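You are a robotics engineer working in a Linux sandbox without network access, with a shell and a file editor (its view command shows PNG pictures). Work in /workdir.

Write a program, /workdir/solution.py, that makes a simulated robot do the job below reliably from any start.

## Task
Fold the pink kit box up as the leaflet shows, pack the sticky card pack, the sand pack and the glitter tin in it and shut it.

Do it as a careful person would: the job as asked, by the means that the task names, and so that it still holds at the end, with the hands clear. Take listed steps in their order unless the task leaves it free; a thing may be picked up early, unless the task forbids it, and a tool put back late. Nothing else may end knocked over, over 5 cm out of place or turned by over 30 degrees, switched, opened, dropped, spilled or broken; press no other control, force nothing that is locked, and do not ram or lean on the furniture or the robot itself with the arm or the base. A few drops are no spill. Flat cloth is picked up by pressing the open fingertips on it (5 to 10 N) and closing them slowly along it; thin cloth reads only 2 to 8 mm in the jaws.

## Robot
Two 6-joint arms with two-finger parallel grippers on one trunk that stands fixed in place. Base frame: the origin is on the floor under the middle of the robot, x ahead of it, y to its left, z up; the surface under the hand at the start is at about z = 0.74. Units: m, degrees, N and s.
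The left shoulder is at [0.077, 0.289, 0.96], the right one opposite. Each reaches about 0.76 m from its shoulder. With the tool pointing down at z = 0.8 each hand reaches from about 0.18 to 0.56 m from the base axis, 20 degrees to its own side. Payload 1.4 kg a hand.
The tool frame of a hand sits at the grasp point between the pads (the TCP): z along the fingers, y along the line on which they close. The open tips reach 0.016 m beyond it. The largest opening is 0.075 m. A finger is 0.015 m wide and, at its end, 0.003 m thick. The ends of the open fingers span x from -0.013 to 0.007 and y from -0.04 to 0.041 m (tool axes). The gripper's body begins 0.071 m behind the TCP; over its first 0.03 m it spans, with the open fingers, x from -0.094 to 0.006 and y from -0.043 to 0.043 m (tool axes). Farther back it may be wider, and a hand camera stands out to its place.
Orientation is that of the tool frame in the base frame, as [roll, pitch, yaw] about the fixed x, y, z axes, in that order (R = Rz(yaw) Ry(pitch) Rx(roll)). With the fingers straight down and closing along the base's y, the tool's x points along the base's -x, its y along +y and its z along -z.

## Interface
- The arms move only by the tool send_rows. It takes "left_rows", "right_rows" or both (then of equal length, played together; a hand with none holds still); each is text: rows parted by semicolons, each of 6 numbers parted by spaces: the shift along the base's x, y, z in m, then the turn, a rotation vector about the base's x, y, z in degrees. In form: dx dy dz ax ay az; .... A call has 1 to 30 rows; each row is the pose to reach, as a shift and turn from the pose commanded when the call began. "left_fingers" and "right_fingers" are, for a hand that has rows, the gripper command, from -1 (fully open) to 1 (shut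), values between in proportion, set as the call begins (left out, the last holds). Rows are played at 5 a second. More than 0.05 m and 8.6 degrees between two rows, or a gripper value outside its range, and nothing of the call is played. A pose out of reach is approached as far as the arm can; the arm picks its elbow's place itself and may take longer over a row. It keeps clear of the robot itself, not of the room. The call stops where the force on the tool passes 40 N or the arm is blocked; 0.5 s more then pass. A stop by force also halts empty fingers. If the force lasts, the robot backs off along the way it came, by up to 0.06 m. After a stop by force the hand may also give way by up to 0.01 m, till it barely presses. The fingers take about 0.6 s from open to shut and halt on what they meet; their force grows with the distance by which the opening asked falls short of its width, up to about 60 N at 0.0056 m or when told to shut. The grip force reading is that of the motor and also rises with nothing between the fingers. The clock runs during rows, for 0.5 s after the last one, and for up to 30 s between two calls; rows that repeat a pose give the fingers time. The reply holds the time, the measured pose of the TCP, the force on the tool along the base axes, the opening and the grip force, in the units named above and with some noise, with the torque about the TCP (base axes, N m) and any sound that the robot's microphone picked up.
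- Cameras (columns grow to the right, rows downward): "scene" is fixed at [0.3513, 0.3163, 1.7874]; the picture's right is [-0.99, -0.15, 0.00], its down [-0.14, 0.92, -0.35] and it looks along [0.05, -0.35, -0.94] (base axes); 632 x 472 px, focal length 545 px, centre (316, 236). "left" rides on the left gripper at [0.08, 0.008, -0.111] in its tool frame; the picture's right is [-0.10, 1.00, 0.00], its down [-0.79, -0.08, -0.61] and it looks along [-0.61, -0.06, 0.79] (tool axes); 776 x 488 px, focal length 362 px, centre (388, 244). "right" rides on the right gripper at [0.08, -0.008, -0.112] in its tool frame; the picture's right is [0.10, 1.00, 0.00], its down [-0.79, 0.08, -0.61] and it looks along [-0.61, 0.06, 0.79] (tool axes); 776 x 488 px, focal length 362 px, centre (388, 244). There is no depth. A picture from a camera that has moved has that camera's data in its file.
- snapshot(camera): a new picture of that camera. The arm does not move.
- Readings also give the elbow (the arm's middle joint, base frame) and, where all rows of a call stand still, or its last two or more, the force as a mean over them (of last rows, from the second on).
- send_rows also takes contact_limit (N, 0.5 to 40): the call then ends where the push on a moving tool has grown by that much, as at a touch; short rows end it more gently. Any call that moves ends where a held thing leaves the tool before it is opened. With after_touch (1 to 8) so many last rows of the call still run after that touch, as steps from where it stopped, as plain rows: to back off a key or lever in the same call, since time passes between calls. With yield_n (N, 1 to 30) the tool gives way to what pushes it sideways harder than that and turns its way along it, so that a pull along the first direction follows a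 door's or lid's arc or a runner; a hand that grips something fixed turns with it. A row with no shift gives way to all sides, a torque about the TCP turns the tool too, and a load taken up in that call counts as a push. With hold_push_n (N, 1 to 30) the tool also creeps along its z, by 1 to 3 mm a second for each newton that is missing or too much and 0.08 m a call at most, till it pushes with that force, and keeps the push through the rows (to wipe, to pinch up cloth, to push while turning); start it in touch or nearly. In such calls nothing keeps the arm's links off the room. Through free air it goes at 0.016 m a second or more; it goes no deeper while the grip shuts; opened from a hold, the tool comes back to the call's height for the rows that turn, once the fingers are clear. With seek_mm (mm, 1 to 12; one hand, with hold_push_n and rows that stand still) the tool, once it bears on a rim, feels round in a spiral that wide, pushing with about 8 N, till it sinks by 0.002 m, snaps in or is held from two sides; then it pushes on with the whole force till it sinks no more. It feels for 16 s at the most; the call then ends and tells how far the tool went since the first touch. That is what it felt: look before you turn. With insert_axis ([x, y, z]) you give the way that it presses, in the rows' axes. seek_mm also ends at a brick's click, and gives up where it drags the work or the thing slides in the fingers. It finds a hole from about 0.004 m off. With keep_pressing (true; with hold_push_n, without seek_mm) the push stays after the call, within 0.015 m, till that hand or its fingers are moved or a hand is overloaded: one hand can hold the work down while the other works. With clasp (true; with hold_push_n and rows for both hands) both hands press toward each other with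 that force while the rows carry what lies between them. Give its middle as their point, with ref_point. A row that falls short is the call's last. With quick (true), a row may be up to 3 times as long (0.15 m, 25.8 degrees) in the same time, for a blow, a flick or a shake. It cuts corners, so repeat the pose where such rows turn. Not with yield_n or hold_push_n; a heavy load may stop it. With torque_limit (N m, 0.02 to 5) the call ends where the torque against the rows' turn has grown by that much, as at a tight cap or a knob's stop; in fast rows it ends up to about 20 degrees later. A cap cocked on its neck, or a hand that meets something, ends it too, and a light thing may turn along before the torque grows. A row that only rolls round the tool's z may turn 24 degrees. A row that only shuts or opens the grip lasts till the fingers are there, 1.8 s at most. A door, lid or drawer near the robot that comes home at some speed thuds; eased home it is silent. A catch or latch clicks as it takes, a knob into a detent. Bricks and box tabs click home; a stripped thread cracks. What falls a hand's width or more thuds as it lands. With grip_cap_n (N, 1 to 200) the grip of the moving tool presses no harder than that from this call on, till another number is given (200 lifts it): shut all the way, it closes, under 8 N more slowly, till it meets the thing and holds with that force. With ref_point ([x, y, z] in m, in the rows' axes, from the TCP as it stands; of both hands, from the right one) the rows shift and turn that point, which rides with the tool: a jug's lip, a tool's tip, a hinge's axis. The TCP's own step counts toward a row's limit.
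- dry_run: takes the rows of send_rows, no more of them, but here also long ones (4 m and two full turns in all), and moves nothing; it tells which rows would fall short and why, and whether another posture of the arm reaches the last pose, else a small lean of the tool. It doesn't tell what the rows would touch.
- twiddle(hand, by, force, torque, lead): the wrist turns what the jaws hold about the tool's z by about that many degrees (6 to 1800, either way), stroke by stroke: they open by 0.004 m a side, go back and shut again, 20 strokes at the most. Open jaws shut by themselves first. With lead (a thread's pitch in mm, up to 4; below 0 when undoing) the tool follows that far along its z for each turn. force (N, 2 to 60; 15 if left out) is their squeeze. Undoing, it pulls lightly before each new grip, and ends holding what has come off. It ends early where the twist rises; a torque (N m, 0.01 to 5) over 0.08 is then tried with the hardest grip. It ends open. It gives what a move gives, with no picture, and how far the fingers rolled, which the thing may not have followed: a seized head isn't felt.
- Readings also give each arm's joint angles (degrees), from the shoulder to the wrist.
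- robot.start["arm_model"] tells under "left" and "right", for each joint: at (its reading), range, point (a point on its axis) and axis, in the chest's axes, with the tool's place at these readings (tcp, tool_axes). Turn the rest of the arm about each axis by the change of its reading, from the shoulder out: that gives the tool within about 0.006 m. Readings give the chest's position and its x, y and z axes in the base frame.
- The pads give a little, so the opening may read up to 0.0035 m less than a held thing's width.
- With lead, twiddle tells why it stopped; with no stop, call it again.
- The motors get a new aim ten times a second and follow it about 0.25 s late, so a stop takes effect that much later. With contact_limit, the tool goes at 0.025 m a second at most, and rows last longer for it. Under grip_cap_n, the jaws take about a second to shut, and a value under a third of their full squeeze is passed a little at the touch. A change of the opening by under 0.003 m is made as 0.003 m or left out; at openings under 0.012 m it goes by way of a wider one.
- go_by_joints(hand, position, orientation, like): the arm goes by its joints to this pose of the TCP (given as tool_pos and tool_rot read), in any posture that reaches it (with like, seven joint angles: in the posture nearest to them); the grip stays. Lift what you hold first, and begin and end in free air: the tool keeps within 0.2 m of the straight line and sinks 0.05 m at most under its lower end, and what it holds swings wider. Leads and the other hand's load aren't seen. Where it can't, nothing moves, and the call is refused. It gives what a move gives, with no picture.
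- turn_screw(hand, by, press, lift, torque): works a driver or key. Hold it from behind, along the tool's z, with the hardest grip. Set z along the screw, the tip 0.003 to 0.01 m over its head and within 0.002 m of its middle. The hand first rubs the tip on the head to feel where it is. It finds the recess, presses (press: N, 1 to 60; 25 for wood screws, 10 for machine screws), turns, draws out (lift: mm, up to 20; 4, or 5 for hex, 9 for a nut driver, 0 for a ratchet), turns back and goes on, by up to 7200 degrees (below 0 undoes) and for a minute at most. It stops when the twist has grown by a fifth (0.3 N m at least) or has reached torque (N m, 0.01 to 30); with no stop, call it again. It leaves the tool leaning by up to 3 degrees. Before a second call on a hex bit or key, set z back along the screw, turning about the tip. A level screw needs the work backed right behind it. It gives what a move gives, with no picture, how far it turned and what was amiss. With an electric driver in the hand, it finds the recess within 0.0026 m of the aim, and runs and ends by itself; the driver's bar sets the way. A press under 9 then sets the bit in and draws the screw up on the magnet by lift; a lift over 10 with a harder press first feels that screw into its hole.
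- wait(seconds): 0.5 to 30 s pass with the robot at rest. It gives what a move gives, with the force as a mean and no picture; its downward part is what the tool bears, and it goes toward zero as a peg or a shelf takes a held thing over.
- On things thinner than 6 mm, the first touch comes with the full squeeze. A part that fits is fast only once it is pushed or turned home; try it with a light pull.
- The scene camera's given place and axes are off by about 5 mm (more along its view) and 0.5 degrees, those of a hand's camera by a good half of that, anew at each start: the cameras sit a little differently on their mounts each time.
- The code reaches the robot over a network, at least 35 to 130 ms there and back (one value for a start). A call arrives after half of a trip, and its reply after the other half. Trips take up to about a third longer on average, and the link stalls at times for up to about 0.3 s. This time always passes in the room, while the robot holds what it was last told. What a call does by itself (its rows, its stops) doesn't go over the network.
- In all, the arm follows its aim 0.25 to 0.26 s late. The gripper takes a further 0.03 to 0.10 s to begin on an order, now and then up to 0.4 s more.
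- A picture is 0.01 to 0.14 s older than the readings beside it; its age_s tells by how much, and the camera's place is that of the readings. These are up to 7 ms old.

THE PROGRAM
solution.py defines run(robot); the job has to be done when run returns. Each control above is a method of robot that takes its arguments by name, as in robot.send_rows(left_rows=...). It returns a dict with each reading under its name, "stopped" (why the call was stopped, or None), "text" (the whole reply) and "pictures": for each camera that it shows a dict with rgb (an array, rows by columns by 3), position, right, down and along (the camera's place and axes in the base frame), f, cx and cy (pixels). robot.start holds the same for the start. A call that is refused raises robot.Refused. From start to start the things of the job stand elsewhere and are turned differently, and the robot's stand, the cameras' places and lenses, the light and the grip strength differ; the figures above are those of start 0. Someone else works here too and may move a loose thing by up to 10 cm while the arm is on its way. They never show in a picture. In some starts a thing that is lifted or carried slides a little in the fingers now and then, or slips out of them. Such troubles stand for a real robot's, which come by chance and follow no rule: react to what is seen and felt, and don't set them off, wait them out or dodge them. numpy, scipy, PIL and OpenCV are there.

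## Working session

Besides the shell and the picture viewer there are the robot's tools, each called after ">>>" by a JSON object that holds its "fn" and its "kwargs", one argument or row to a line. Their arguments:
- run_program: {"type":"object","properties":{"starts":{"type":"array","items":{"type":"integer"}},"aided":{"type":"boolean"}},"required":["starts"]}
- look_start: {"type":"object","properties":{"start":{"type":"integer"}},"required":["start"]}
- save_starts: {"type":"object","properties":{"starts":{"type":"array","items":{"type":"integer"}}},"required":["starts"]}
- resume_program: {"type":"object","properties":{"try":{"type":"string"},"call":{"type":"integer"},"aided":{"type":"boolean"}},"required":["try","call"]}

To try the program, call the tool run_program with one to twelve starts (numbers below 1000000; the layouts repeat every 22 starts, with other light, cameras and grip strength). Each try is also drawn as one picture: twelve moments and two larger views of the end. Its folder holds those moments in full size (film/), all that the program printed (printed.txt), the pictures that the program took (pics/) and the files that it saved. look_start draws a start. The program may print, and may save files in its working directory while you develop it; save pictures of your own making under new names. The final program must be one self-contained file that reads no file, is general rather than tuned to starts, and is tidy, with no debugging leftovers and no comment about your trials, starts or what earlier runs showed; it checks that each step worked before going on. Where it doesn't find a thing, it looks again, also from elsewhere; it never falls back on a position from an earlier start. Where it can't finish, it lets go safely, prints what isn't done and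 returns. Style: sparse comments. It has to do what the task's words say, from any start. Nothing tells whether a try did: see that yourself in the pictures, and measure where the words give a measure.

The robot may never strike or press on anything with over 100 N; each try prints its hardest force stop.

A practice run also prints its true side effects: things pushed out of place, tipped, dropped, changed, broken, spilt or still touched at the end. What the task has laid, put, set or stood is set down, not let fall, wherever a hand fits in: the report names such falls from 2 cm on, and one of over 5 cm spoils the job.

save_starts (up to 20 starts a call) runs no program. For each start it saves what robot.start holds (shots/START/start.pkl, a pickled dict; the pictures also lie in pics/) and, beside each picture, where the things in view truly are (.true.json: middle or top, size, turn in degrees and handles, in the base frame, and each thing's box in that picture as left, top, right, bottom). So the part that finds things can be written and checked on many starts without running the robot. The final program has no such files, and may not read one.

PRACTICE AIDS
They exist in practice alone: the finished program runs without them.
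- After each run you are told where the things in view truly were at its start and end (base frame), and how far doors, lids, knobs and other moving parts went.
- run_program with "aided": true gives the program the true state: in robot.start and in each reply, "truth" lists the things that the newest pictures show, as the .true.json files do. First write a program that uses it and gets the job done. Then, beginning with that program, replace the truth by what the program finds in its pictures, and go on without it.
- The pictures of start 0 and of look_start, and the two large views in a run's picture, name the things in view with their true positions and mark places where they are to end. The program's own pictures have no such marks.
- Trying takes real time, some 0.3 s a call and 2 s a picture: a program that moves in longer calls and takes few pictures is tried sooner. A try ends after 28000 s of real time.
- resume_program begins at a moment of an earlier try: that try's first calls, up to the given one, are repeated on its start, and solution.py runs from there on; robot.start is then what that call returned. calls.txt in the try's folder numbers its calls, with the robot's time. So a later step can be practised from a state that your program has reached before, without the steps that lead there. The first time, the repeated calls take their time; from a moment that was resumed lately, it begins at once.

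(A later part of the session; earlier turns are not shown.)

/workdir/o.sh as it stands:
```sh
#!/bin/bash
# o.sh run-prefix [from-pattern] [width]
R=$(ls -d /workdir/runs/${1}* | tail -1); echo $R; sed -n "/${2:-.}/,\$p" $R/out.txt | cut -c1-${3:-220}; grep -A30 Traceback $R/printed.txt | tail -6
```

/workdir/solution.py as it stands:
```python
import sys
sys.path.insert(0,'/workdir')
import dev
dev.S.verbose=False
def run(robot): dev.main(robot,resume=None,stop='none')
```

```bash
cd /workdir && ./o.sh 080_start0 "=== #181" 250 | sed -n '1,50p'; ./o.sh 080_start0 "=== #401" 250 | sed -n '14,60p'; ./o.sh 080_start10 "=== #158" 250 | grep lever
```

```text
/workdir/runs/080_start0
=== #181 fold_sides  t=279 real=240 [364 -82 -53]
#183 look l 0.89 moved[-1 -1] -0.0 err[-1 1] 0  
#187 land:1278>lever L e[-1 -4 9] F[1 0 -5] g0.0
#191 look rl 0.90 moved[2 -2] 0.6 err[0 0] -0  
#198 lever:1612>fold_sides L e[-2 -4 2] F[4 1 -19] g0.0 R e[-16 -4 -4] F[-2 0 0] g75.0 q[24 30 97 43 80 -8] miss[ 0.5  0.3  0.2  1.2 -3.3  1.4]
!!! FAILED the fingertip slid off the blank's edge fold_sides:1638>lever:1617
#202 grip:383>let_go L e[3 -5 8] F[-1 0 -5] g21.8 BOX=[366 -75 742 -53 1]
#203 let_go:1307 L e[4 2 -3] F[-2 -1 1] g22.0 ls=3
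#211 look slr 0.92 moved[-7 3] -1.7 err[0 1] 0  
=== #212 fold_sides  t=321 real=279 [360 -78 -54]
#214 look l 0.87 moved[0 0] -0.1 err[-1 1] -0  
#218 land:1278>lever L e[2 -3 9] F[0 -2 -7] g0.0
#222 look rl 0.80 moved[0 1] 0.3 err[0 2] -1  
#227 lever:1603>fold_sides R e[-5 -1 1] F[-5 0 -3] g75.0 BOX=[366 -72 744 -54 2]
#229 lever:1612>fold_sides L e[-4 -1 1] F[4 0 -20] g0.0 R e[-5 -2 -3] F[-6 -1 3] g75.0 BOX=[361 -65 771 -54 22] ls=22 llw=10 rs=22
#231 lever:1615>fold_sides L e[-4 -1 1] F[2 0 -18] g0.0 R e[2 0 -1] F[-1 0 2] g75.0 BOX=[364 -70 747 -54 4] ls=4 llw=2 rs=9
#232 lever:1618>fold_sides R e[4 0 -4] F[0 0 9] g75.0 BOX=[359 -65 772 -55 24] ls=24 llw=10 rs=28
#233 lever:1621>fold_sides R e[12 0 -8] F[-1 0 13] g2.2 q[9 46 79 63 49 -21] miss[-0.1 -0.8  0.9 -2.4  3.5  1.9]
#235 grip:383>pinch R e[12 0 -9] F[-1 0 13] g2.1 q[9 46 79 63 49 -21] miss[-0.2 -0.9  1.  -2.5  3.5  2. ]
#236 lever:1625>fold_sides L e[2 1 -5] F[0 0 3] g0.0 BOX=[346 -50 788 -56 26] ls=12 llw=2 rs=19
#238 lever:1629>fold_sides R e[-14 -9 14] F[2 6 -27] g2.0 q[24 35 103 33 82 -8] miss[-0.1 -1.6 -0.5  4.  -3.5  0.6] BOX=[347 -67 741 -53 0] rs=83
#239 overfold:1497>stroke R e[14 -10 11] F[-108 -18 242] g2.0 q[36 34 106 27 108 -1] miss[-15.8 -21.5   9.8  -3.7 -43.2 -14.4] BOX=[358 -76 741 -53 0] rs=109 STOP row 8 (right hand): the force on the tool passed its limit at 40 N (the readings
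!!! FAILED stopped in row 8 (right hand): the force on the tool passed its limit at 40 N (the readings are from after the stop); the commanded pose is now the measured one fold_sides:1639>stroke:1511>overfold:1497>move:368>play:445
#241 grip:383>let_go R e[-5 -5 -4] F[-1 0 10] g24.0 BOX=[340 -49 741 -58 0] rs=58
#242 let_go:1307 R e[-7 -6 -7] F[-1 0 17] g23.9
#248 look slr 0.94 moved[-34 -7] -4.2 err[1 2] 0 rs-5  
=== #249 fold_sides  t=381 real=349 [335 -54 -58]
#251 look r 0.92 moved[-3 -1] 0.2 err[-1 1] 0 rs-6  
#256 grip:383>pinch R e[-2 1 0] F[-1 0 -2] g2.0 rs=50
#257 take:1494>stroke R e[-6 -2 1] F[1 1 -1] g2.0 BOX=[330 -44 742 -56 1] rs=86
#258 carry:1465>stroke R e[0 -2 1] F[-1 1 -3] g2.0 BOX=[332 -86 749 -73 5] rs=83
#259 settle:380>carry R e[0 0 0] F[0 1 -5] g2.0 BOX=[335 -85 749 -74 5]
#260 carry:1468>stroke R e[0 -1 1] F[0 0 4] g2.0 BOX=[334 -85 742 -75 0] rs=87
#261 overfold:1497>stroke R e[-1 1 3] F[0 1 -3] g3.2 rfe=-12 rs=146 rbe=-12
#262 overfold:1498>stroke rfe=-32 rs=150 rbe=-32
#263 overfold:1499>stroke R e[4 -2 1] F[-1 1 0] g2.0 BOX=[336 -92 742 -75 0] rfe=-13 rs=90 rbe=-13
#264 carry:1465>stroke R e[-1 0 0] F[0 0 -2] g2.0 BOX=[375 -83 749 -134 4] rs=83
#267 carry:1468>stroke R e[5 -1 0] F[-1 0 2] g2.1 BOX=[371 -87 742 -135 0] rs=89
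#269 grip:383>release R e[2 1 -2] F[0 -1 6] g26.0 rs=85
#274 look slr 0.95 moved[2 -3] -0.7 err[-2 0] -1  
=== #275 fold_sides  t=420 real=399 [367 -89 -136]
#277 look l 0.93 moved[0 0] 0.4 err[-2 -1] -0  
#280 scoop:1477>take L e[1 -4 1] F[2 3 -3] g25.9 BOX=[369 -93 742 -135 0]
#281 scoop:1478>take L e[3 -2 7] F[2 3 -5] g2.2 BOX=[367 -99 741 -134 0] ls=31
#282 grip:383>pinch L e[3 -2 7] F[2 3 -5] g2.1
#283 scoop:1481>take L e[1 2 7] F[1 1 -4] g1.9 BOX=[374 -99 741 -134 0] ls=46
#284 release:1292>scoop L e[2 2 8] F[1 2 -5] g1.9
#285 grip:383>release L e[2 0 4] F[1 1 -4] g29.9 ls=44
#288 look l 0.92 moved[8 5] 0.9 err[-4 -5] -0 ls+5  
#425 roll_in:1700>fold_front L e[3 4 3] F[-1 1 -5] g58.4 wt=31
#426 roll_in:1700>fold_front L e[3 4 1] F[0 0 -6] g58.5 lfe=94 wt=47
#427 roll_in:1700>fold_front L e[2 3 -1] F[0 -1 -7] g55.8 lfe=96 wt=62
#428 roll_in:1700>fold_front L e[3 0 -1] F[-1 -1 -7] g49.1 ls=87 wt=75
#429 roll_in:1700>fold_front L e[5 -2 -4] F[-1 0 -3] g41.4 lfe=92 ls=89 wt=90 iw=20
#430 roll_in:1700>fold_front L e[5 0 -1] F[-1 1 -2] g34.7 wt=94 iw=27
#431 roll_in:1700>fold_front L e[5 1 0] F[-1 1 -5] g29.0 iw=43 STOP row 2 (left hand): the held thing left the tool
#432 roll_in:1700>fold_front L e[5 1 -2] F[-2 1 -4] g29.0 R e[1 1 -1] F[1 0 -5] g2.1 lfe=90
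#433 roll_in:1700>fold_front L e[4 0 -2] F[-1 3 -5] g21.5 iw=63 STOP row 2 (left hand): the held thing left the tool
#435 roll_in:1700>fold_front L e[4 3 0] F[-1 3 -4] g17.6 wt=82 iw=81 rfe=91
#436 seat_tabs:1713>roll_in L e[1 0 3] F[0 0 2] g9.2 wt=70 iw=110
#443 grip:383>seat_tabs L e[2 -2 -3] F[0 0 -18] g9.1 wt=72 iw=108
#447 grip:383>release L e[1 -1 -1] F[0 0 0] g30.2 iw=105
#456 look slr 0.95 moved[-3 -1] -0.1 err[-2 0] -0 iw-6  
=== #457 press_tabs  t=656 real=697 [426 -26 179]
#459 look l 0.93 moved[1 -2] -0.4 err[-1 -2] -0 iw-6  
#463 land:1278>press_tabs L e[1 2 4] F[0 0 -4] g0.0 wt=81 iw=98 HEARD click, click
#468 look slr 0.98 moved[0 2] 0.4 err[-1 1] -0  
=== #469 raise_back  t=671 real=709 [425 -26 179]
#471 look l 0.96 moved[-1 -1] -0.1 err[-2 -1] -0  
#478 carry:1465>stroke L e[5 -1 -2] F[-1 0 3] g8.6 BOX=[416 -8 755 -180 1]
#479 settle:380>carry L e[-3 1 1] F[1 0 3] g8.6 BOX=[426 -10 759 -179 1]
#481 carry:1468>stroke L e[3 -1 -1] F[-1 -1 6] g8.6 BOX=[421 -6 743 -179 1]
#485 look rl 0.90 moved[2 0] 0.6 err[1 2] -0  
#486 lift_under:1666>raise_back L e[-3 3 -2] F[0 -1 -5] g8.6 BOX=[426 -10 776 -179 1]
#487 lift_under:1667>raise_back R e[3 0 -2] F[-2 -3 -3] g0.0 BOX=[423 -8 776 -179 1]
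#490 lift_under:1669>raise_back R e[5 1 -2] F[-4 -4 -3] g0.0 BOX=[424 -3 775 -179 2]
#491 lift_under:1670>raise_back L e[2 -4 -4] F[0 0 1] g8.6 BOX=[423 -4 742 -179 0] l=4
#492 raise_back:1753 R e[1 2 -1] F[-2 -2 0] g0.0 l=2
#493 raise_back:1757 R e[0 2 -1] F[-1 -3 -1] g0.0 bw=35
#495 grip:383>release L e[0 -1 -2] F[0 0 2] g29.6 BOX=[424 -7 741 -179 0]
#501 look slr 0.97 moved[-5 -4] 0.1 err[-2 -2] -0  
=== #502 fold_wings  t=718 real=770 [418 -10 -179]
#504 look l 0.98 moved[1 1] -0.5 err[-1 -1] -1  
#511 carry:1465>stroke L e[-1 0 -1] F[1 0 5] g8.7 BOX=[490 -5 749 149 1]
#512 settle:380>carry L e[1 1 -1] F[0 0 -3] g8.7 BOX=[487 -4 749 148 0]
#513 settle:380>carry L e[5 1 -4] F[0 0 6] g8.7 BOX=[484 -3 745 148 1]
#514 carry:1468>stroke L e[2 0 -1] F[0 0 3] g8.7 BOX=[487 -4 744 148 0]
#518 look rl 0.83 moved[0 1] -0.0 err[0 0] -0  
#519 bend:1764>fold_wings R e[2 4 0] F[0 -4 -2] g32.0 BOX=[487 -5 741 148 0]
#522 grip:383>pinch R e[1 -1 1] F[1 -2 -3] g2.0 llw=19
#523 bend:1768>fold_wings R e[3 2 -4] F[-5 -4 -5] g2.0 bw=27 llw=154 l=8 lf=-13
#525 bend:1770>fold_wings R e[-3 -1 0] F[1 1 2] g2.0 llw=89 l=3 lf=-1
#529 release:1292>fold_wings L e[-2 1 -1] F[0 0 -2] g8.6 BOX=[491 -5 743 149 0]
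#532 go:1234>rest L e[1 2 0] F[1 -2 3] g29.6 bw=32
#536 look slr 0.98 moved[-4 -4] 0.7 err[-1 -2] -0  
=== #537 fold_wings  t=767 real=837 [485 -10 149]
#175 lever:1612>fold_sides L e[-1 0 1] F[-2 0 -18] g0.0 R e[28 -5 -2] F[-2 -1 5] g75.0 q[26 30 98 44 84 47] miss[ 0.6  0.  -0.1 -5.2 -3.   2.2]
!!! FAILED the fingertip slid off the blank's edge fold_sides:1638>lever:1617
#206 lever:1612>fold_sides L e[0 0 0] F[-2 0 -16] g0.0 R e[26 -8 -3] F[0 0 10] g75.0 q[26 30 97 44 84 46] miss[ 0.3 -0.2  0.4 -5.8 -3.1  1.7]
!!! FAILED the fingertip slid off the blank's edge fold_sides:1638>lever:1617
#236 lever:1612>fold_sides L e[-1 1 -1] F[-2 1 -12] g0.0 R e[26 -8 -1] F[0 1 4] g75.0 q[26 31 97 45 84 46] miss[ 0.3 -0.2 -0.  -5.2 -2.8  1.8]
!!! FAILED the fingertip slid off the blank's edge fold_sides:1638>lever:1617
#264 land:1278>lever R e[-1 0 6] F[1 2 -18] g75.0
#267 lever:1612>fold_sides L e[-2 0 1] F[-2 0 -19] g0.0 R e[21 -7 -1] F[1 0 1] g75.0 q[27 31 96 46 85 46] miss[ 0.4 -0.  -0.2 -4.3 -1.9  1.9] ls=9
!!! FAILED the fingertip slid off the blank's edge fold_sides:1638>lever:1617
```

```bash
cd /workdir && ls && wc -l src/*.py && cat r.sh x.sh o.sh build.py
```

```text
__pycache__
blank.py
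build.py
core.py
dev.py
dev_old.py
dev_v2.py
feas.py
film.py
kin.py
kit.py
mock.py
model.py
o.sh
old
pics
poses.py
r.sh
runs
shots
sm.py
solution.py
src
start0
steps.py
tmp
tools_m.py
vis.py
x.sh
  471 src/a_arm.py
  145 src/b_box.py
  258 src/c_eye.py
  158 src/d_poses.py
  131 src/e_sight.py
  205 src/f_bench.py
  482 src/g_fold.py
  267 src/h_pack.py
 2117 total
#!/bin/bash
# r.sh run call [stop] [verbose] : write the dev stub
cd /workdir; python3 build.py
if [ "$1" = "-" ]; then R=None; else R="('$1',$2)"; fi
cat > solution.py <<X
import sys
sys.path.insert(0,'/workdir')
import dev
dev.S.verbose=${4:-False}
def run(robot): dev.main(robot,resume=$R,stop='${3:-none}')
X
#!/bin/bash
# x.sh module run call [verbose]: stub that runs an experiment
cd /workdir; python3 build.py
cat > solution.py <<Y
import sys
sys.path.insert(0,'/workdir');sys.path.insert(0,'/workdir/tmp')
import dev,$1
dev.S.verbose=${4:-False}
def run(robot): dev.main(robot,resume=('$2',$3),then=$1.then)
Y
#!/bin/bash
# o.sh run-prefix [from-pattern] [width]
R=$(ls -d /workdir/runs/${1}* | tail -1); echo $R; sed -n "/${2:-.}/,\$p" $R/out.txt | cut -c1-${3:-220}; grep -A30 Traceback $R/printed.txt | tail -6
import glob,sys
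def text(): return ''.join(open(f).read() for f in sorted(glob.glob('/workdir/src/[a-z]_*.py')))
if __name__=='__main__':
    open('/workdir/kit.py','w').write(text())
    if 'final' in sys.argv: open('/workdir/solution.py','w').write(text())
```

```bash
cd /workdir && cat src/a_arm.py src/b_box.py
```

```text
"""Folds the kit box, packs it and shuts it."""
import re
from collections import namedtuple
from contextlib import suppress
from functools import cache
from heapq import heappop, heappush
from itertools import count, groupby, permutations, product, takewhile

import cv2
import numpy as np
from scipy.spatial.distance import cdist
from scipy.spatial.transform import Rotation

TABLE = 0.74
FAR = 0.69
X, Y, UP = np.eye(3)
ZERO = np.zeros(3)
DOWN = np.diag([-1., 1, -1])
TIP = np.array([.0015, 0, .014])
SIDE = {'left': 1, 'right': -1}
LIMITS = np.array([[-148, 173], [-88, 118], [16, 175], [-88, 88], [2, 178], [-118, 118.]])
STIFFNESS = np.array([4.4, 7.1, 4.4, .39, .33, .18])
FRICTION = np.array([.08, .24, .14, .45, .55, .62])
FLEX = np.array([.01, .028, .01, .44, .43, .1])
FLANGE = np.array([[0, 0, 1.], [0, 1, 0], [-1, 0, 0]])
# An arm's errors: joint offsets, base shift, base tilt, link lengths, sag, camera shift, camera turn.
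ERROR_MEAN = np.r_[0, .65, -.1, 0, 0, 0, 0, 0, -3.3, 0, -1, -1.7, -1.4, -.5, 0, .28, .05, .44, .43, 0, np.zeros(6)]
ERROR_SD = np.r_[1, .5, .5, 2, 2, 2.5, 10, 6, 3, .15, .2, .8, .8, .6, .01, .1, .1, .15, .15, .05, [1.9] * 3, [.25] * 3]


class Failed(Exception):
    pass


class Slipped(Failed):
    pass


def sin(a):
    return np.sin(np.radians(a))


def cos(a):
    return np.cos(np.radians(a))


def atan2(y, x):
    return np.degrees(np.arctan2(y, x))


def wrap(a):
    return (a + 180) % 360 - 180


def norm(v):
    return np.sqrt(np.sum(np.square(v), -1))


def unit(v):
    return np.asarray(v, float) / (norm(v)[..., None] + 1e-12)


def dot(a, b):
    return np.sum(a * b, -1)


def turn(v):
    return cv2.Rodrigues(np.radians(np.asarray(v, float)))[0]


def turn_of(R):
    return np.degrees(Rotation.from_matrix(R).as_rotvec())


def rot_x(a):
    return turn([a, 0, 0])


def rot_y(a):
    return turn([0, a, 0])


def rot_z(a):
    return turn([0, 0, a])


def frame(z, x):
    """Tool axes with the fingers along z and the camera's side towards x."""
    z = unit(z)
    x = unit(x - np.dot(x, z) * z)
    return np.array([x, np.cross(z, x), z]).T


def pad(sign, gap):
    """The tip of one finger, in the tool's axes."""
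    return TIP + Y * np.sign(sign) * gap / 2000


def arm_base(hand):
    return np.array([.06, .3 * SIDE[hand], .96])


def chain(hand, q, link=ZERO):
    """The joints' points and axes, and the tool's pose."""
    s, base = SIDE[hand], arm_base(hand)
    R0 = rot_z(-s * q[0])
    shoulder = base + R0[:, 0] * .02
    R1 = R0 @ rot_y(q[1])
    elbow = shoulder + R1[:, 2] * (.264 + link[0])
    R2 = R1 @ rot_y(q[2] - 90)
    fore = elbow + R2 @ [.245 + link[1], 0, .06 + .24 * link[1]]
    R3 = R2 @ rot_y(q[3])
    wrist = fore + R3[:, 0] * (.074 + link[2])
    R4 = R3 @ rot_z(s * (q[4] - 90))
    R5 = R4 @ rot_x(-s * q[5])
    points = np.array([base, shoulder, elbow, fore, wrist, wrist])
    axes = np.array([-s * UP, R0[:, 1], R0[:, 1], R0[:, 1], s * R3[:, 2], -s * R4[:, 0]])
    return points, axes, wrist + R5 @ [.1663, 0, -.044], R5 @ FLANGE


def inverse(hand, p, R):
    s = SIDE[hand]
    w = p - .1663 * R[:, 2] - .044 * R[:, 0] - arm_base(hand)
    yaw = atan2(w[1], w[0])
    z = rot_z(-yaw) @ R[:, 2]
    pitch, swing = atan2(-z[2], z[0]), atan2(z[1], np.hypot(z[0], z[2]))
    M = (rot_z(yaw) @ rot_y(pitch) @ rot_z(swing)).T @ R @ FLANGE.T
    r, u = np.hypot(w[0], w[1]) - .02 - .074 * cos(pitch), w[2] + .074 * sin(pitch)
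    upper, fore = .264, np.hypot(.245, .06)
    c = (r * r + u * u - upper ** 2 - fore ** 2) / (2 * upper * fore)
    if abs(c) > 1:
        return None
    bend = np.degrees(np.arccos(c))
    shoulder = atan2(r, u) - atan2(fore * sin(bend), upper + fore * c)
    elbow = bend + atan2(.06, .245)
    return np.array([-s * yaw, shoulder, elbow, pitch - shoulder - elbow + 90, 90 + s * swing,
                     -s * atan2(M[2, 1], M[1, 1])])


def within_limits(q):
    return q is not None and np.all(q > LIMITS[:, 0]) and np.all(q < LIMITS[:, 1])


def levers(hand, q, point):
    """The joints' torques for each newton at a point of the tool."""
    points, axes, p, R = chain(hand, q)
    return np.cross(axes, p + R @ point - points)


def gravity(hand, q):
    P, A, p, R = chain(hand, q)
    masses = [(1.47, (P[1] + P[2]) / 2), (.98, (P[2] + P[3]) / 2),
              (.47, P[3] + (P[4] - P[3]) * .676 + SIDE[hand] * A[4] * .03),
              (.4, P[4] + R[:, 2] * .01), (.7, p - R @ [.035, 0, .09])]
    torque = np.zeros(6)
    for j, (mass, centre) in enumerate(masses, 2):
        d = centre - P[:j]
        torque[:j] -= 9.81 * mass * (A[:j, 0] * d[:, 1] - A[:j, 1] * d[:, 0])
    return torque / [1, 10, 5, 1, 1, 1]


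def true_pose(hand, q, error):
    p, R = chain(hand, q + error[:6] + error[14:20] * gravity(hand, q), error[11:14] / 1000)[2:]
    tilt = turn([error[9], error[10], 0])
    return arm_base(hand) + tilt @ (p - arm_base(hand)) + error[6:9] / 1000, tilt @ R


def camera_mount(hand, error):
    s = SIDE[hand]
    axes = frame([-.6088, -.0596 * s, .791], np.array([-.0974 * s, .9952, 0]))
    return np.array([.0803, .0078 * s, -.1119]) + error[20:23] / 1000, turn(error[23:26]) @ axes


def camera_pose(hand, q, error):
    (p, R), (at, axes) = true_pose(hand, q, error), camera_mount(hand, error)
    return p + R @ at, R @ axes


def hand_balls():
    """Balls that fill a hand: x, y, z, radius, and the finger that each moves with."""
    balls = []
    for z, r in ((12.5, 3.5), (6, 3.5), (-1, 4), (-9, 4.5), (-19, 6), (-32, 8), (-46, 11), (-60, 12)):
        edge = np.interp(z, [-71, -55, 9, 15], [-80, -60, -13, -5])
        for x in np.linspace(edge + r, 7 - r, 2 + int((7 - edge - 2 * r) / (1.7 * r))):
            balls += [(x, s * (r - 2 * (r < 5)), z, r, s) for s in (1, -1)]
    balls += [(x, y, -86, 18, 0) for x in np.linspace(-79, -9, 4) for y in np.linspace(-30, 30, 4)]
    balls += [(-44, 0, z, 35, 0) for z in (-115, -150, -190)]
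    balls += [(20, 0, -128, 10, 0), (38, 0, -128, 10, 0), (56, 0, -126, 10, 0), (86, 0, -119, 28, 0)]
    return np.array(balls) / [1000, 1000, 1000, 1000, 1]


HAND = hand_balls()
FINGERS = int(np.sum(HAND[:, 4] != 0))
RADII = np.r_[HAND[:, 3], [.036] * 3, [.046] * 12]


def body(hand, q, p, R, gap):
    """The middles of the balls that fill the hand and the arm."""
    joints, axes = chain(hand, q)[:2]
    t = np.linspace(0, 1, 6)[:, None]
    wrist = joints[4] + np.outer([0, 0, .74], joints[3] - joints[4]) + np.outer([0, .07, .03], axes[4] * SIDE[hand])
    return np.vstack([p + (HAND[:, :3] + np.outer(HAND[:, 4], Y) * gap / 2000) @ R.T, wrist,
                      joints[3] + (joints[2] - joints[3]) * t, joints[2] + (joints[1] - joints[2]) * t])


def apart(one, other):
    return np.min(cdist(one, other) - RADII[:, None] - RADII)


def between(shapes, others):
    return min(map(apart, shapes, others))


def room(points, far):
    """How far the hand and the forearm keep from the robot's stand, its trunk and the leaflet's end of the table."""
    x, y, z = points[:-6].T
    stand = np.maximum(x - .172, z - .92)
    trunk = np.maximum(x - .14, abs(y) - .16)
    return np.min(np.min([stand, trunk, far - x + .6 * (z - TABLE)], 0) - RADII[:-6])


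class Aim:
    """A pose for a point of the tool, and the force and torque that it is to exert there."""

    def __init__(self, p, R, force=ZERO, point=TIP, torque=ZERO):
        self.p, self.R, self.point = np.array(p, float), R, np.array(point, float)
        self.force, self.torque = np.array(force, float), np.array(torque, float)

    def tcp(self):
        return self.p - self.R @ self.point

    def moved(self, shift=ZERO, force=ZERO):
        return Aim(self.p + shift, self.R, force, self.point)

    def lifted(self, mm):
        return self.moved(UP * mm / 1000)

    def back(self, mm):
        return self.moved(-self.R[:, 2] * mm / 1000)

    def pressing(self, newtons):
        return self.moved(force=-UP * newtons)

    def towards(self, end, rows):
        p, v = self.tcp() + self.R @ end.point, turn_of(end.R @ self.R.T)
        return [Aim(p + (end.p - p) * t, turn(v * t) @ self.R, self.force + (end.force - self.force) * t, end.point,
                    self.torque + (end.torque - self.torque) * t) for t in np.arange(1, rows + 1) / rows]


class Arm:
    """Works in true poses, and leads the soft joints by their friction and their load."""

    def __init__(self, link, hand):
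        self.link, self.hand = link, hand
        self.error = ERROR_MEAN.copy()
        self.command, self.adrift = self.reading(), False
        self.forget()

    def forget(self):
        self.wanted, self.lead = self.joints(), np.zeros(6)
        self.aim = Aim(*true_pose(self.hand, self.wanted, self.error), point=ZERO)

    def reading(self):
        last = self.link.last
        return (np.array(last[self.hand + '_tool_pos'], float),
                Rotation.from_euler('xyz', last[self.hand + '_tool_rot'], degrees=True).as_matrix())

    def joints(self):
        coarse = np.delete(self.link.last[self.hand + '_joint angles'], 2)
        fine = inverse(self.hand, *self.reading())
        return fine if fine is not None and abs(fine - coarse).max() < 1 else coarse

    def gap(self):
        return self.link.last[self.hand + '_finger_gap'] * 1000

    def force(self):
        """The force that the tool exerts, from how far the joints trail their command."""
        q, commanded = self.joints(), inverse(self.hand, *self.command)
        if commanded is None:
            return ZERO
        A = levers(self.hand, q, self.aim.point) / (STIFFNESS * FRICTION)[:, None]
        return np.linalg.lstsq(A, (commanded - q - self.lead) / FRICTION, rcond=None)[0]

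    def flexed(self, touching=False):
        q = self.joints()
        if touching or norm(self.aim.force) > 1:
            return q - FLEX * (levers(self.hand, q, self.aim.point) @ self.force())
        return q

    def where(self):
        p, R = true_pose(self.hand, self.flexed(True), self.error)
        return p + R @ self.aim.point

    def take_aim(self, aim):
        """Goes on from this aim, where the tool already is."""
        self.aim, self.wanted = aim, self.solve(aim)

    def body(self, q=None, gap=None):
        q = self.flexed() if q is None else q
        return body(self.hand, q, *true_pose(self.hand, q, self.error), self.gap() if gap is None else gap)

    def joints_for(self, aim, rounds=3):
        p, R = aim.tcp(), aim.R
        for _ in range(rounds):
            q = inverse(self.hand, p, R)
            if q is None:
                return None
            at, axes = true_pose(self.hand, q, self.error)
            p, R = p + aim.tcp() - at, aim.R @ axes.T @ R
        return inverse(self.hand, p, R)

    def solve(self, aim):
        q = self.joints_for(aim, 2)
        if not within_limits(q):
            self.forget()
            raise Failed('a pose is out of the %s hand\'s reach' % self.hand)
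        return q

    def posed(self, aim, gap=30):
        q = self.joints_for(aim, 1)
        return (None, None) if q is None else (q, body(self.hand, q, aim.tcp(), aim.R, gap))

    def ease(self, aims, gap=30, beside=None, least=-5):
        """How well the poses keep from the joints' limits, the room and the other arm; under 0 they fail."""
        worst = 99
        for aim in aims:
            q, points = self.posed(aim, gap)
            if q is None:
                return -99
            worst = min(worst, np.min(q - LIMITS[:, 0]) - 2, np.min(LIMITS[:, 1] - q) - 2, (q[2] - 14) ** 2 / 70 - 3,
                        500 * room(points, self.link.far), 1000 * np.min((points[:, 2] - RADII)[FINGERS:] - TABLE),
                        99 if beside is None else 500 * apart(points, beside) - 5)
            if worst < least:
                break
        return worst

    def led(self, q, aim):
        """The joint angles to command for the aim's force."""
        torque = levers(self.hand, q, aim.point) @ aim.force + chain(self.hand, q)[1] @ aim.torque
        return q + torque * (1 / STIFFNESS + FLEX)

    def loaded(self, q, aim):
        return chain(self.hand, self.led(q, aim) + self.lead)[2:]

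    def shapes(self, aim, gap):
        """The arm's balls as they truly stand, and as the robot reckons them when it keeps its arms apart."""
        q, points = self.posed(aim, gap)
        return points, body(self.hand, self.led(q, aim), *chain(self.hand, self.led(q, aim))[2:], gap)

    def rows_to(self, end, step):
        start = self.aim
        rows = max(norm(end.p - start.tcp() - start.R @ end.point) / step, norm(end.tcp() - start.tcp()) / .04,
                   norm(turn_of(end.R @ start.R.T)) / 6.5, abs(self.solve(end) - self.wanted).max() / 7,
                   norm(end.force - start.force) / 5)
        return max(1, int(np.ceil(rows - 1e-3)))

    def plan(self, end, rows):
        poses = []
        for self.aim in self.aim.towards(end, rows):
            q = self.solve(self.aim)
            self.lead = np.clip(self.lead + 2 * (q - self.wanted), -FRICTION, FRICTION)
            self.wanted = q
            poses.append(self.loaded(q, self.aim))
        return poses

    def move(self, *aims, step=.04, grip=None, **options):
        poses = [pose for aim in aims for pose in self.plan(aim, self.rows_to(aim, step))]
        self.link.play({self: poses}, {self: grip}, **options)

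    def settle(self):
        bias = np.zeros(6)
        for _ in range(2):
            miss = self.wanted - self.joints()
            if norm(np.radians(miss) @ levers(self.hand, self.wanted, self.aim.point)) < .0007:
                break
            off = abs(miss) > .3 * FRICTION
            same = off & (self.lead * miss > .9 * FRICTION * abs(miss))
            bias += np.clip(miss, -FRICTION, FRICTION) * same
            self.lead = np.where(off, FRICTION * np.sign(miss), self.lead)
            self.link.play({self: [self.loaded(self.wanted + bias, self.aim)]})

    def grip(self, gap, **options):
        self.link.play({self: [self.command] * 3}, {self: gap}, **options)

    def follow(self, route, aim, grip=None, **options):
        poses = []
        for q in route:
            start, self.wanted = self.wanted, q
            self.lead = np.clip(2 * (q - start), -FRICTION, FRICTION)
            reach = norm(chain(self.hand, q)[2] - chain(self.hand, start)[2])
            rows = int(max(abs(q - start).max() / 6.5, reach / .04)) + 1
            poses += poses[-1:] + [chain(self.hand, start + (q - start) * t + self.lead)[2:]
                                   for t in np.arange(1, rows + 1) / rows]
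        self.aim = aim
        self.link.play({self: poses}, {self: grip}, **options)


class Link:
    """Sends commanded poses to the robot as rows."""

    def __init__(self, robot):
        self.robot, self.last, self.sounds, self.far = robot, robot.start, '', FAR
        self.arms = [Arm(self, hand) for hand in SIDE]

    def wait(self, seconds):
        self.heard(self.robot.wait(seconds=seconds))

    def heard(self, reply):
        self.last = reply
        self.sounds += str(reply.get('heard') or '')

    def play(self, paths, grips=None, holding=False, **options):
        """Unless the hand is to be holding something, it goes on where a thing leaves the fingers."""
        paths = {arm: self.divided([arm.command] + path) for arm, path in paths.items()}
        while any(paths.values()):
            number = min(30, max(map(len, paths.values())))
            call = dict(options)
            for arm, path in paths.items():
                part = (path + (path[-1:] or [arm.command]) * number)[:number]
                p0, R0 = arm.command
                call[arm.hand + '_rows'] = '; '.join(
                    '%.5f %.5f %.5f %.3f %.3f %.3f' % (*(p - p0), *turn_of(R @ R0.T)) for p, R in part)
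                if (grips or {}).get(arm) is not None:
                    call[arm.hand + '_fingers'] = float(np.clip(1 - grips[arm] / 37.5, -1, 1))
                arm.command = part[-1]
            self.heard(self.robot.send_rows(**call))
            stopped = self.last['stopped'] or ''
            if not stopped and 'short by' not in self.last['text']:
                paths = {arm: path[number:] for arm, path in paths.items()}
                continue
            # A stop makes the measured pose the commanded one, for both hands.
            row = re.search(r'row (\d+)', stopped)
            if 'left the tool' in stopped and row and not holding:
                paths = {arm: self.divided([arm.reading()] + (paths.get(arm, [])[int(row.group(1)):] or [arm.command]))
                         for arm in self.arms}
                for arm in self.arms:
                    arm.command = arm.reading()
                continue
            for arm in self.arms if stopped else paths:
                arm.command = arm.reading()
                arm.adrift = True
                if not stopped:
                    self.anchor(arm)
                arm.forget()
            raise (Slipped if 'left the tool' in stopped else Failed)(stopped or 'the arm fell short of a pose')

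    def anchor(self, arm):
        """Makes the commanded pose known again."""
        p, R = arm.reading()
        with suppress(self.robot.Refused):
            self.heard(self.robot.go_by_joints(
                hand=arm.hand, position=list(p + UP * .01), orientation=list(self.last[arm.hand + '_tool_rot']),
                like=list(self.last[arm.hand + '_joint angles'])))
            arm.command, arm.adrift = (p + UP * .01, R), False

    @staticmethod
    def divided(poses):
        out = []
        for (p0, R0), (p1, R1) in zip(poses, poses[1:]):
            v = turn_of(R1 @ R0.T)
            rows = int(max(norm(p1 - p0) / .048, norm(v) / 8.3)) + 1
            out += [(p0 + (p1 - p0) * k / rows, turn(v * k / rows) @ R0) for k in range(1, rows + 1)]
        return out

    def together(self, one, other, pairs, step=.04, grip=None):
        paths = {one: [], other: []}
        for a, b in pairs:
            rows = max(one.rows_to(a, step), other.rows_to(b, step))
            paths[one] += one.plan(a, rows)
            paths[other] += other.plan(b, rows)
        self.play(paths, {one: grip})


# The blank, in mm: x across, y from the front wall to the lid, z from the middle of the card.
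CARD = 2.4
NAME, END = {-1: 'left ', 1: 'right '}, {-1: 'front ', 1: 'back '}


def mirrored(half):
    return half + [(-x, y) for x, y in half[::-1]]


def blank():
    """For each panel: its parent, a point on its crease, the way that it extends, and its outline."""
    panels = {
        'base': (None, (0, 0), (0, 1), mirrored([(76.5, -69), (76.5, 69)])),
        'front wall': ('base', (0, -69), (0, -1), mirrored([(77.5, -114), (77.5, -69)])),
        'wall top': ('front wall', (0, -114), (0, -1), mirrored([(73.5, -121), (73.5, -114)])),
        'inner wall': ('wall top', (0, -121), (0, -1),
                       mirrored([(22, -163.4), (25, -166.4), (57, -166.4), (60, -163.4), (70.6, -163.4), (73.5, -121)])),
        'back wall': ('base', (0, 69), (0, 1), mirrored([(76.5, 69), (76.5, 114)])),
        'lid': ('back wall', (0, 114), (0, 1), mirrored([(72.2, 114), (72.2, 242)])),
        'lid flap': ('lid', (0, 242), (0, 1), mirrored([(66.8, 242), (55.4, 277.8)]))}
    for s, name in NAME.items():
        for panel, parent, crease, way, outline in (
                ('side', 'base', (76.5, 0), (1, 0), [(76.5, -66), (121.1, -66), (121.1, 66), (76.5, 66)]),
                ('front ear', name + 'side', (100, -66), (0, -1),
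                 [(79.5, -66), (79.5, -124.1), (109.2, -124.1), (119.3, -103.8), (119.3, -66)]),
                ('back ear', name + 'side', (100, 66), (0, 1),
                 [(119.3, 66), (119.3, 97.8), (109.2, 117.6), (79.5, 117.6), (79.5, 66)]),
                ('lid wing', 'lid', (72.2, 178), (1, 0),
                 [(72.2, 119), (78, 120.6), (85.8, 125.3), (93.8, 134.1), (101.7, 146.2), (108.7, 160.3),
                  (108.7, 220.3), (72.2, 234.5)])):
            panels[name + panel] = (parent, (s * crease[0], crease[1]), (s * way[0], way[1]),
                                    [(s * x, y) for x, y in outline[::s]])
    return {name: (parent, np.r_[crease, 0.], np.r_[way, 0.], np.c_[outline, np.zeros(len(outline))])
            for name, (parent, crease, way, outline) in panels.items()}


PANELS = blank()
INDEX = {name: k for k, name in enumerate(PANELS)}
CREASES = list(PANELS)[1:]


def lineage(panel):
    return [] if panel is None else lineage(PANELS[panel][0]) + [panel]


def bounds():
    """Each panel's convex hull, as lines."""
    lines = np.tile([0, 0, -1e3], (len(PANELS), 10, 1))
    for k, (_, _, _, outline) in enumerate(PANELS.values()):
        corners = cv2.convexHull(outline[:, :2].astype('f4'))[:, 0]
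        out = unit((np.roll(corners, -1, 0) - corners)[:, ::-1] * [1, -1])
        lines[k, :len(out)] = np.c_[out, -dot(out, corners)]
    return lines


def rim_points():
    """Points along the panels' rims: the panel, the point, the way out, and whether the card is cut there."""
    rows = []
    for name, (_, _, _, outline) in PANELS.items():
        creases = [panel[1:3] for other, panel in PANELS.items() if panel[0] and name in (other, panel[0])]
        for a, b in zip(outline, np.roll(outline, -1, 0)):
            number = int((norm(b - a) - 2) / 5)
            for p in a + (b - a) * (np.arange(number)[:, None] + .5) / max(number, 1):
                cut = all(abs(dot(p - crease, way)) > .1 for crease, way in creases)
                rows.append((INDEX[name], p / 1000, np.cross(unit(b - a), UP), cut))
    return [np.array(column) for column in zip(*rows)]


BOUNDS = bounds()
RIM_PANEL, RIM_POINT, RIM_OUT, RIM_CUT = rim_points()
MOVES = np.array([[crease in lineage(panel) for crease in CREASES] for panel in PANELS])


class Box:
    """The pose of the box and the angles of its creases."""

    def __init__(self, centre, R, angles=None):
        self.centre, self.R = np.array(centre, float), R
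        self.angles = dict(dict.fromkeys(CREASES, 0.), **(angles or {}))

    @staticmethod
    def lying(x, y, yaw, angles=None):
        return Box([x, y, TABLE + CARD / 2000], rot_z(yaw), angles)

    def yaw(self):
        return atan2(self.R[1, 0], self.R[0, 0])

    def lie(self):
        return (*self.centre[:2], self.yaw())

    def level(self):
        return Box.lying(*self.lie(), self.angles)

    def bent(self, angles):
        return Box(self.centre, self.R, dict(self.angles, **angles))

    def tipped(self, panel, angle):
        """The box turned up about the crease of a panel that stays where it is."""
        crease, way = PANELS[panel][1:3]
        R = self.R @ turn(np.cross(UP, way) * angle)
        return Box(self.centre + (self.R - R) @ crease / 1000, R, self.angles).bent({panel: self.angles[panel] + angle})

    def folded(self, panel, p, R):
        crease, way = PANELS[panel][1:3]
        axes = R @ turn(np.array([way[1], -way[0], 0]) * self.angles[panel])
        return p + (R - axes) @ crease / 1000, axes

    def place(self, panel):
        return (self.centre, self.R) if panel == 'base' else self.folded(panel, *self.place(PANELS[panel][0]))

    def places(self):
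        places = {'base': (self.centre, self.R)}
        for panel in CREASES:
            places[panel] = self.folded(panel, *places[PANELS[panel][0]])
        return [np.array(column) for column in zip(*places.values())]

    def at(self, point, panel='base'):
        p, R = self.place(panel)
        return p + np.asarray(point, float) @ R.T / 1000

    def local(self, p):
        return (p - self.centre) @ self.R * 1000

    def outlines(self):
        return [p + panel[3] @ R.T / 1000 for p, R, panel in zip(*self.places(), PANELS.values())]

    def aim(self, point, axes, panel='base', force=ZERO, tip=TIP):
        return Aim(self.at(point, panel), self.place(panel)[1] @ axes, self.R @ np.array(force, float), tip)

    def distance(self, points):
        p, R = self.places()
        local = (points - p[:, None]) @ R * 1000
        beside = np.max(local[..., :2] @ BOUNDS[..., :2].transpose(0, 2, 1) + BOUNDS[:, None, :, 2], -1)
        return np.min(np.hypot(beside.clip(0), local[..., 2]), 0) / 1000

    def hit(self, origin, rays):
        """How far along each ray it meets each panel."""
        p, R = self.places()
        start, way = (origin - p)[:, None] @ R, rays @ R
        t = -start[..., 2] / (way[..., 2] + 1e-12)
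        at = (start + t[..., None] * way)[..., :2] * 1000
        inside = np.max(at @ BOUNDS[..., :2].transpose(0, 2, 1) + BOUNDS[:, None, :, 2], -1) < 0
        return np.where(inside & (t > 0), t, np.inf)
```

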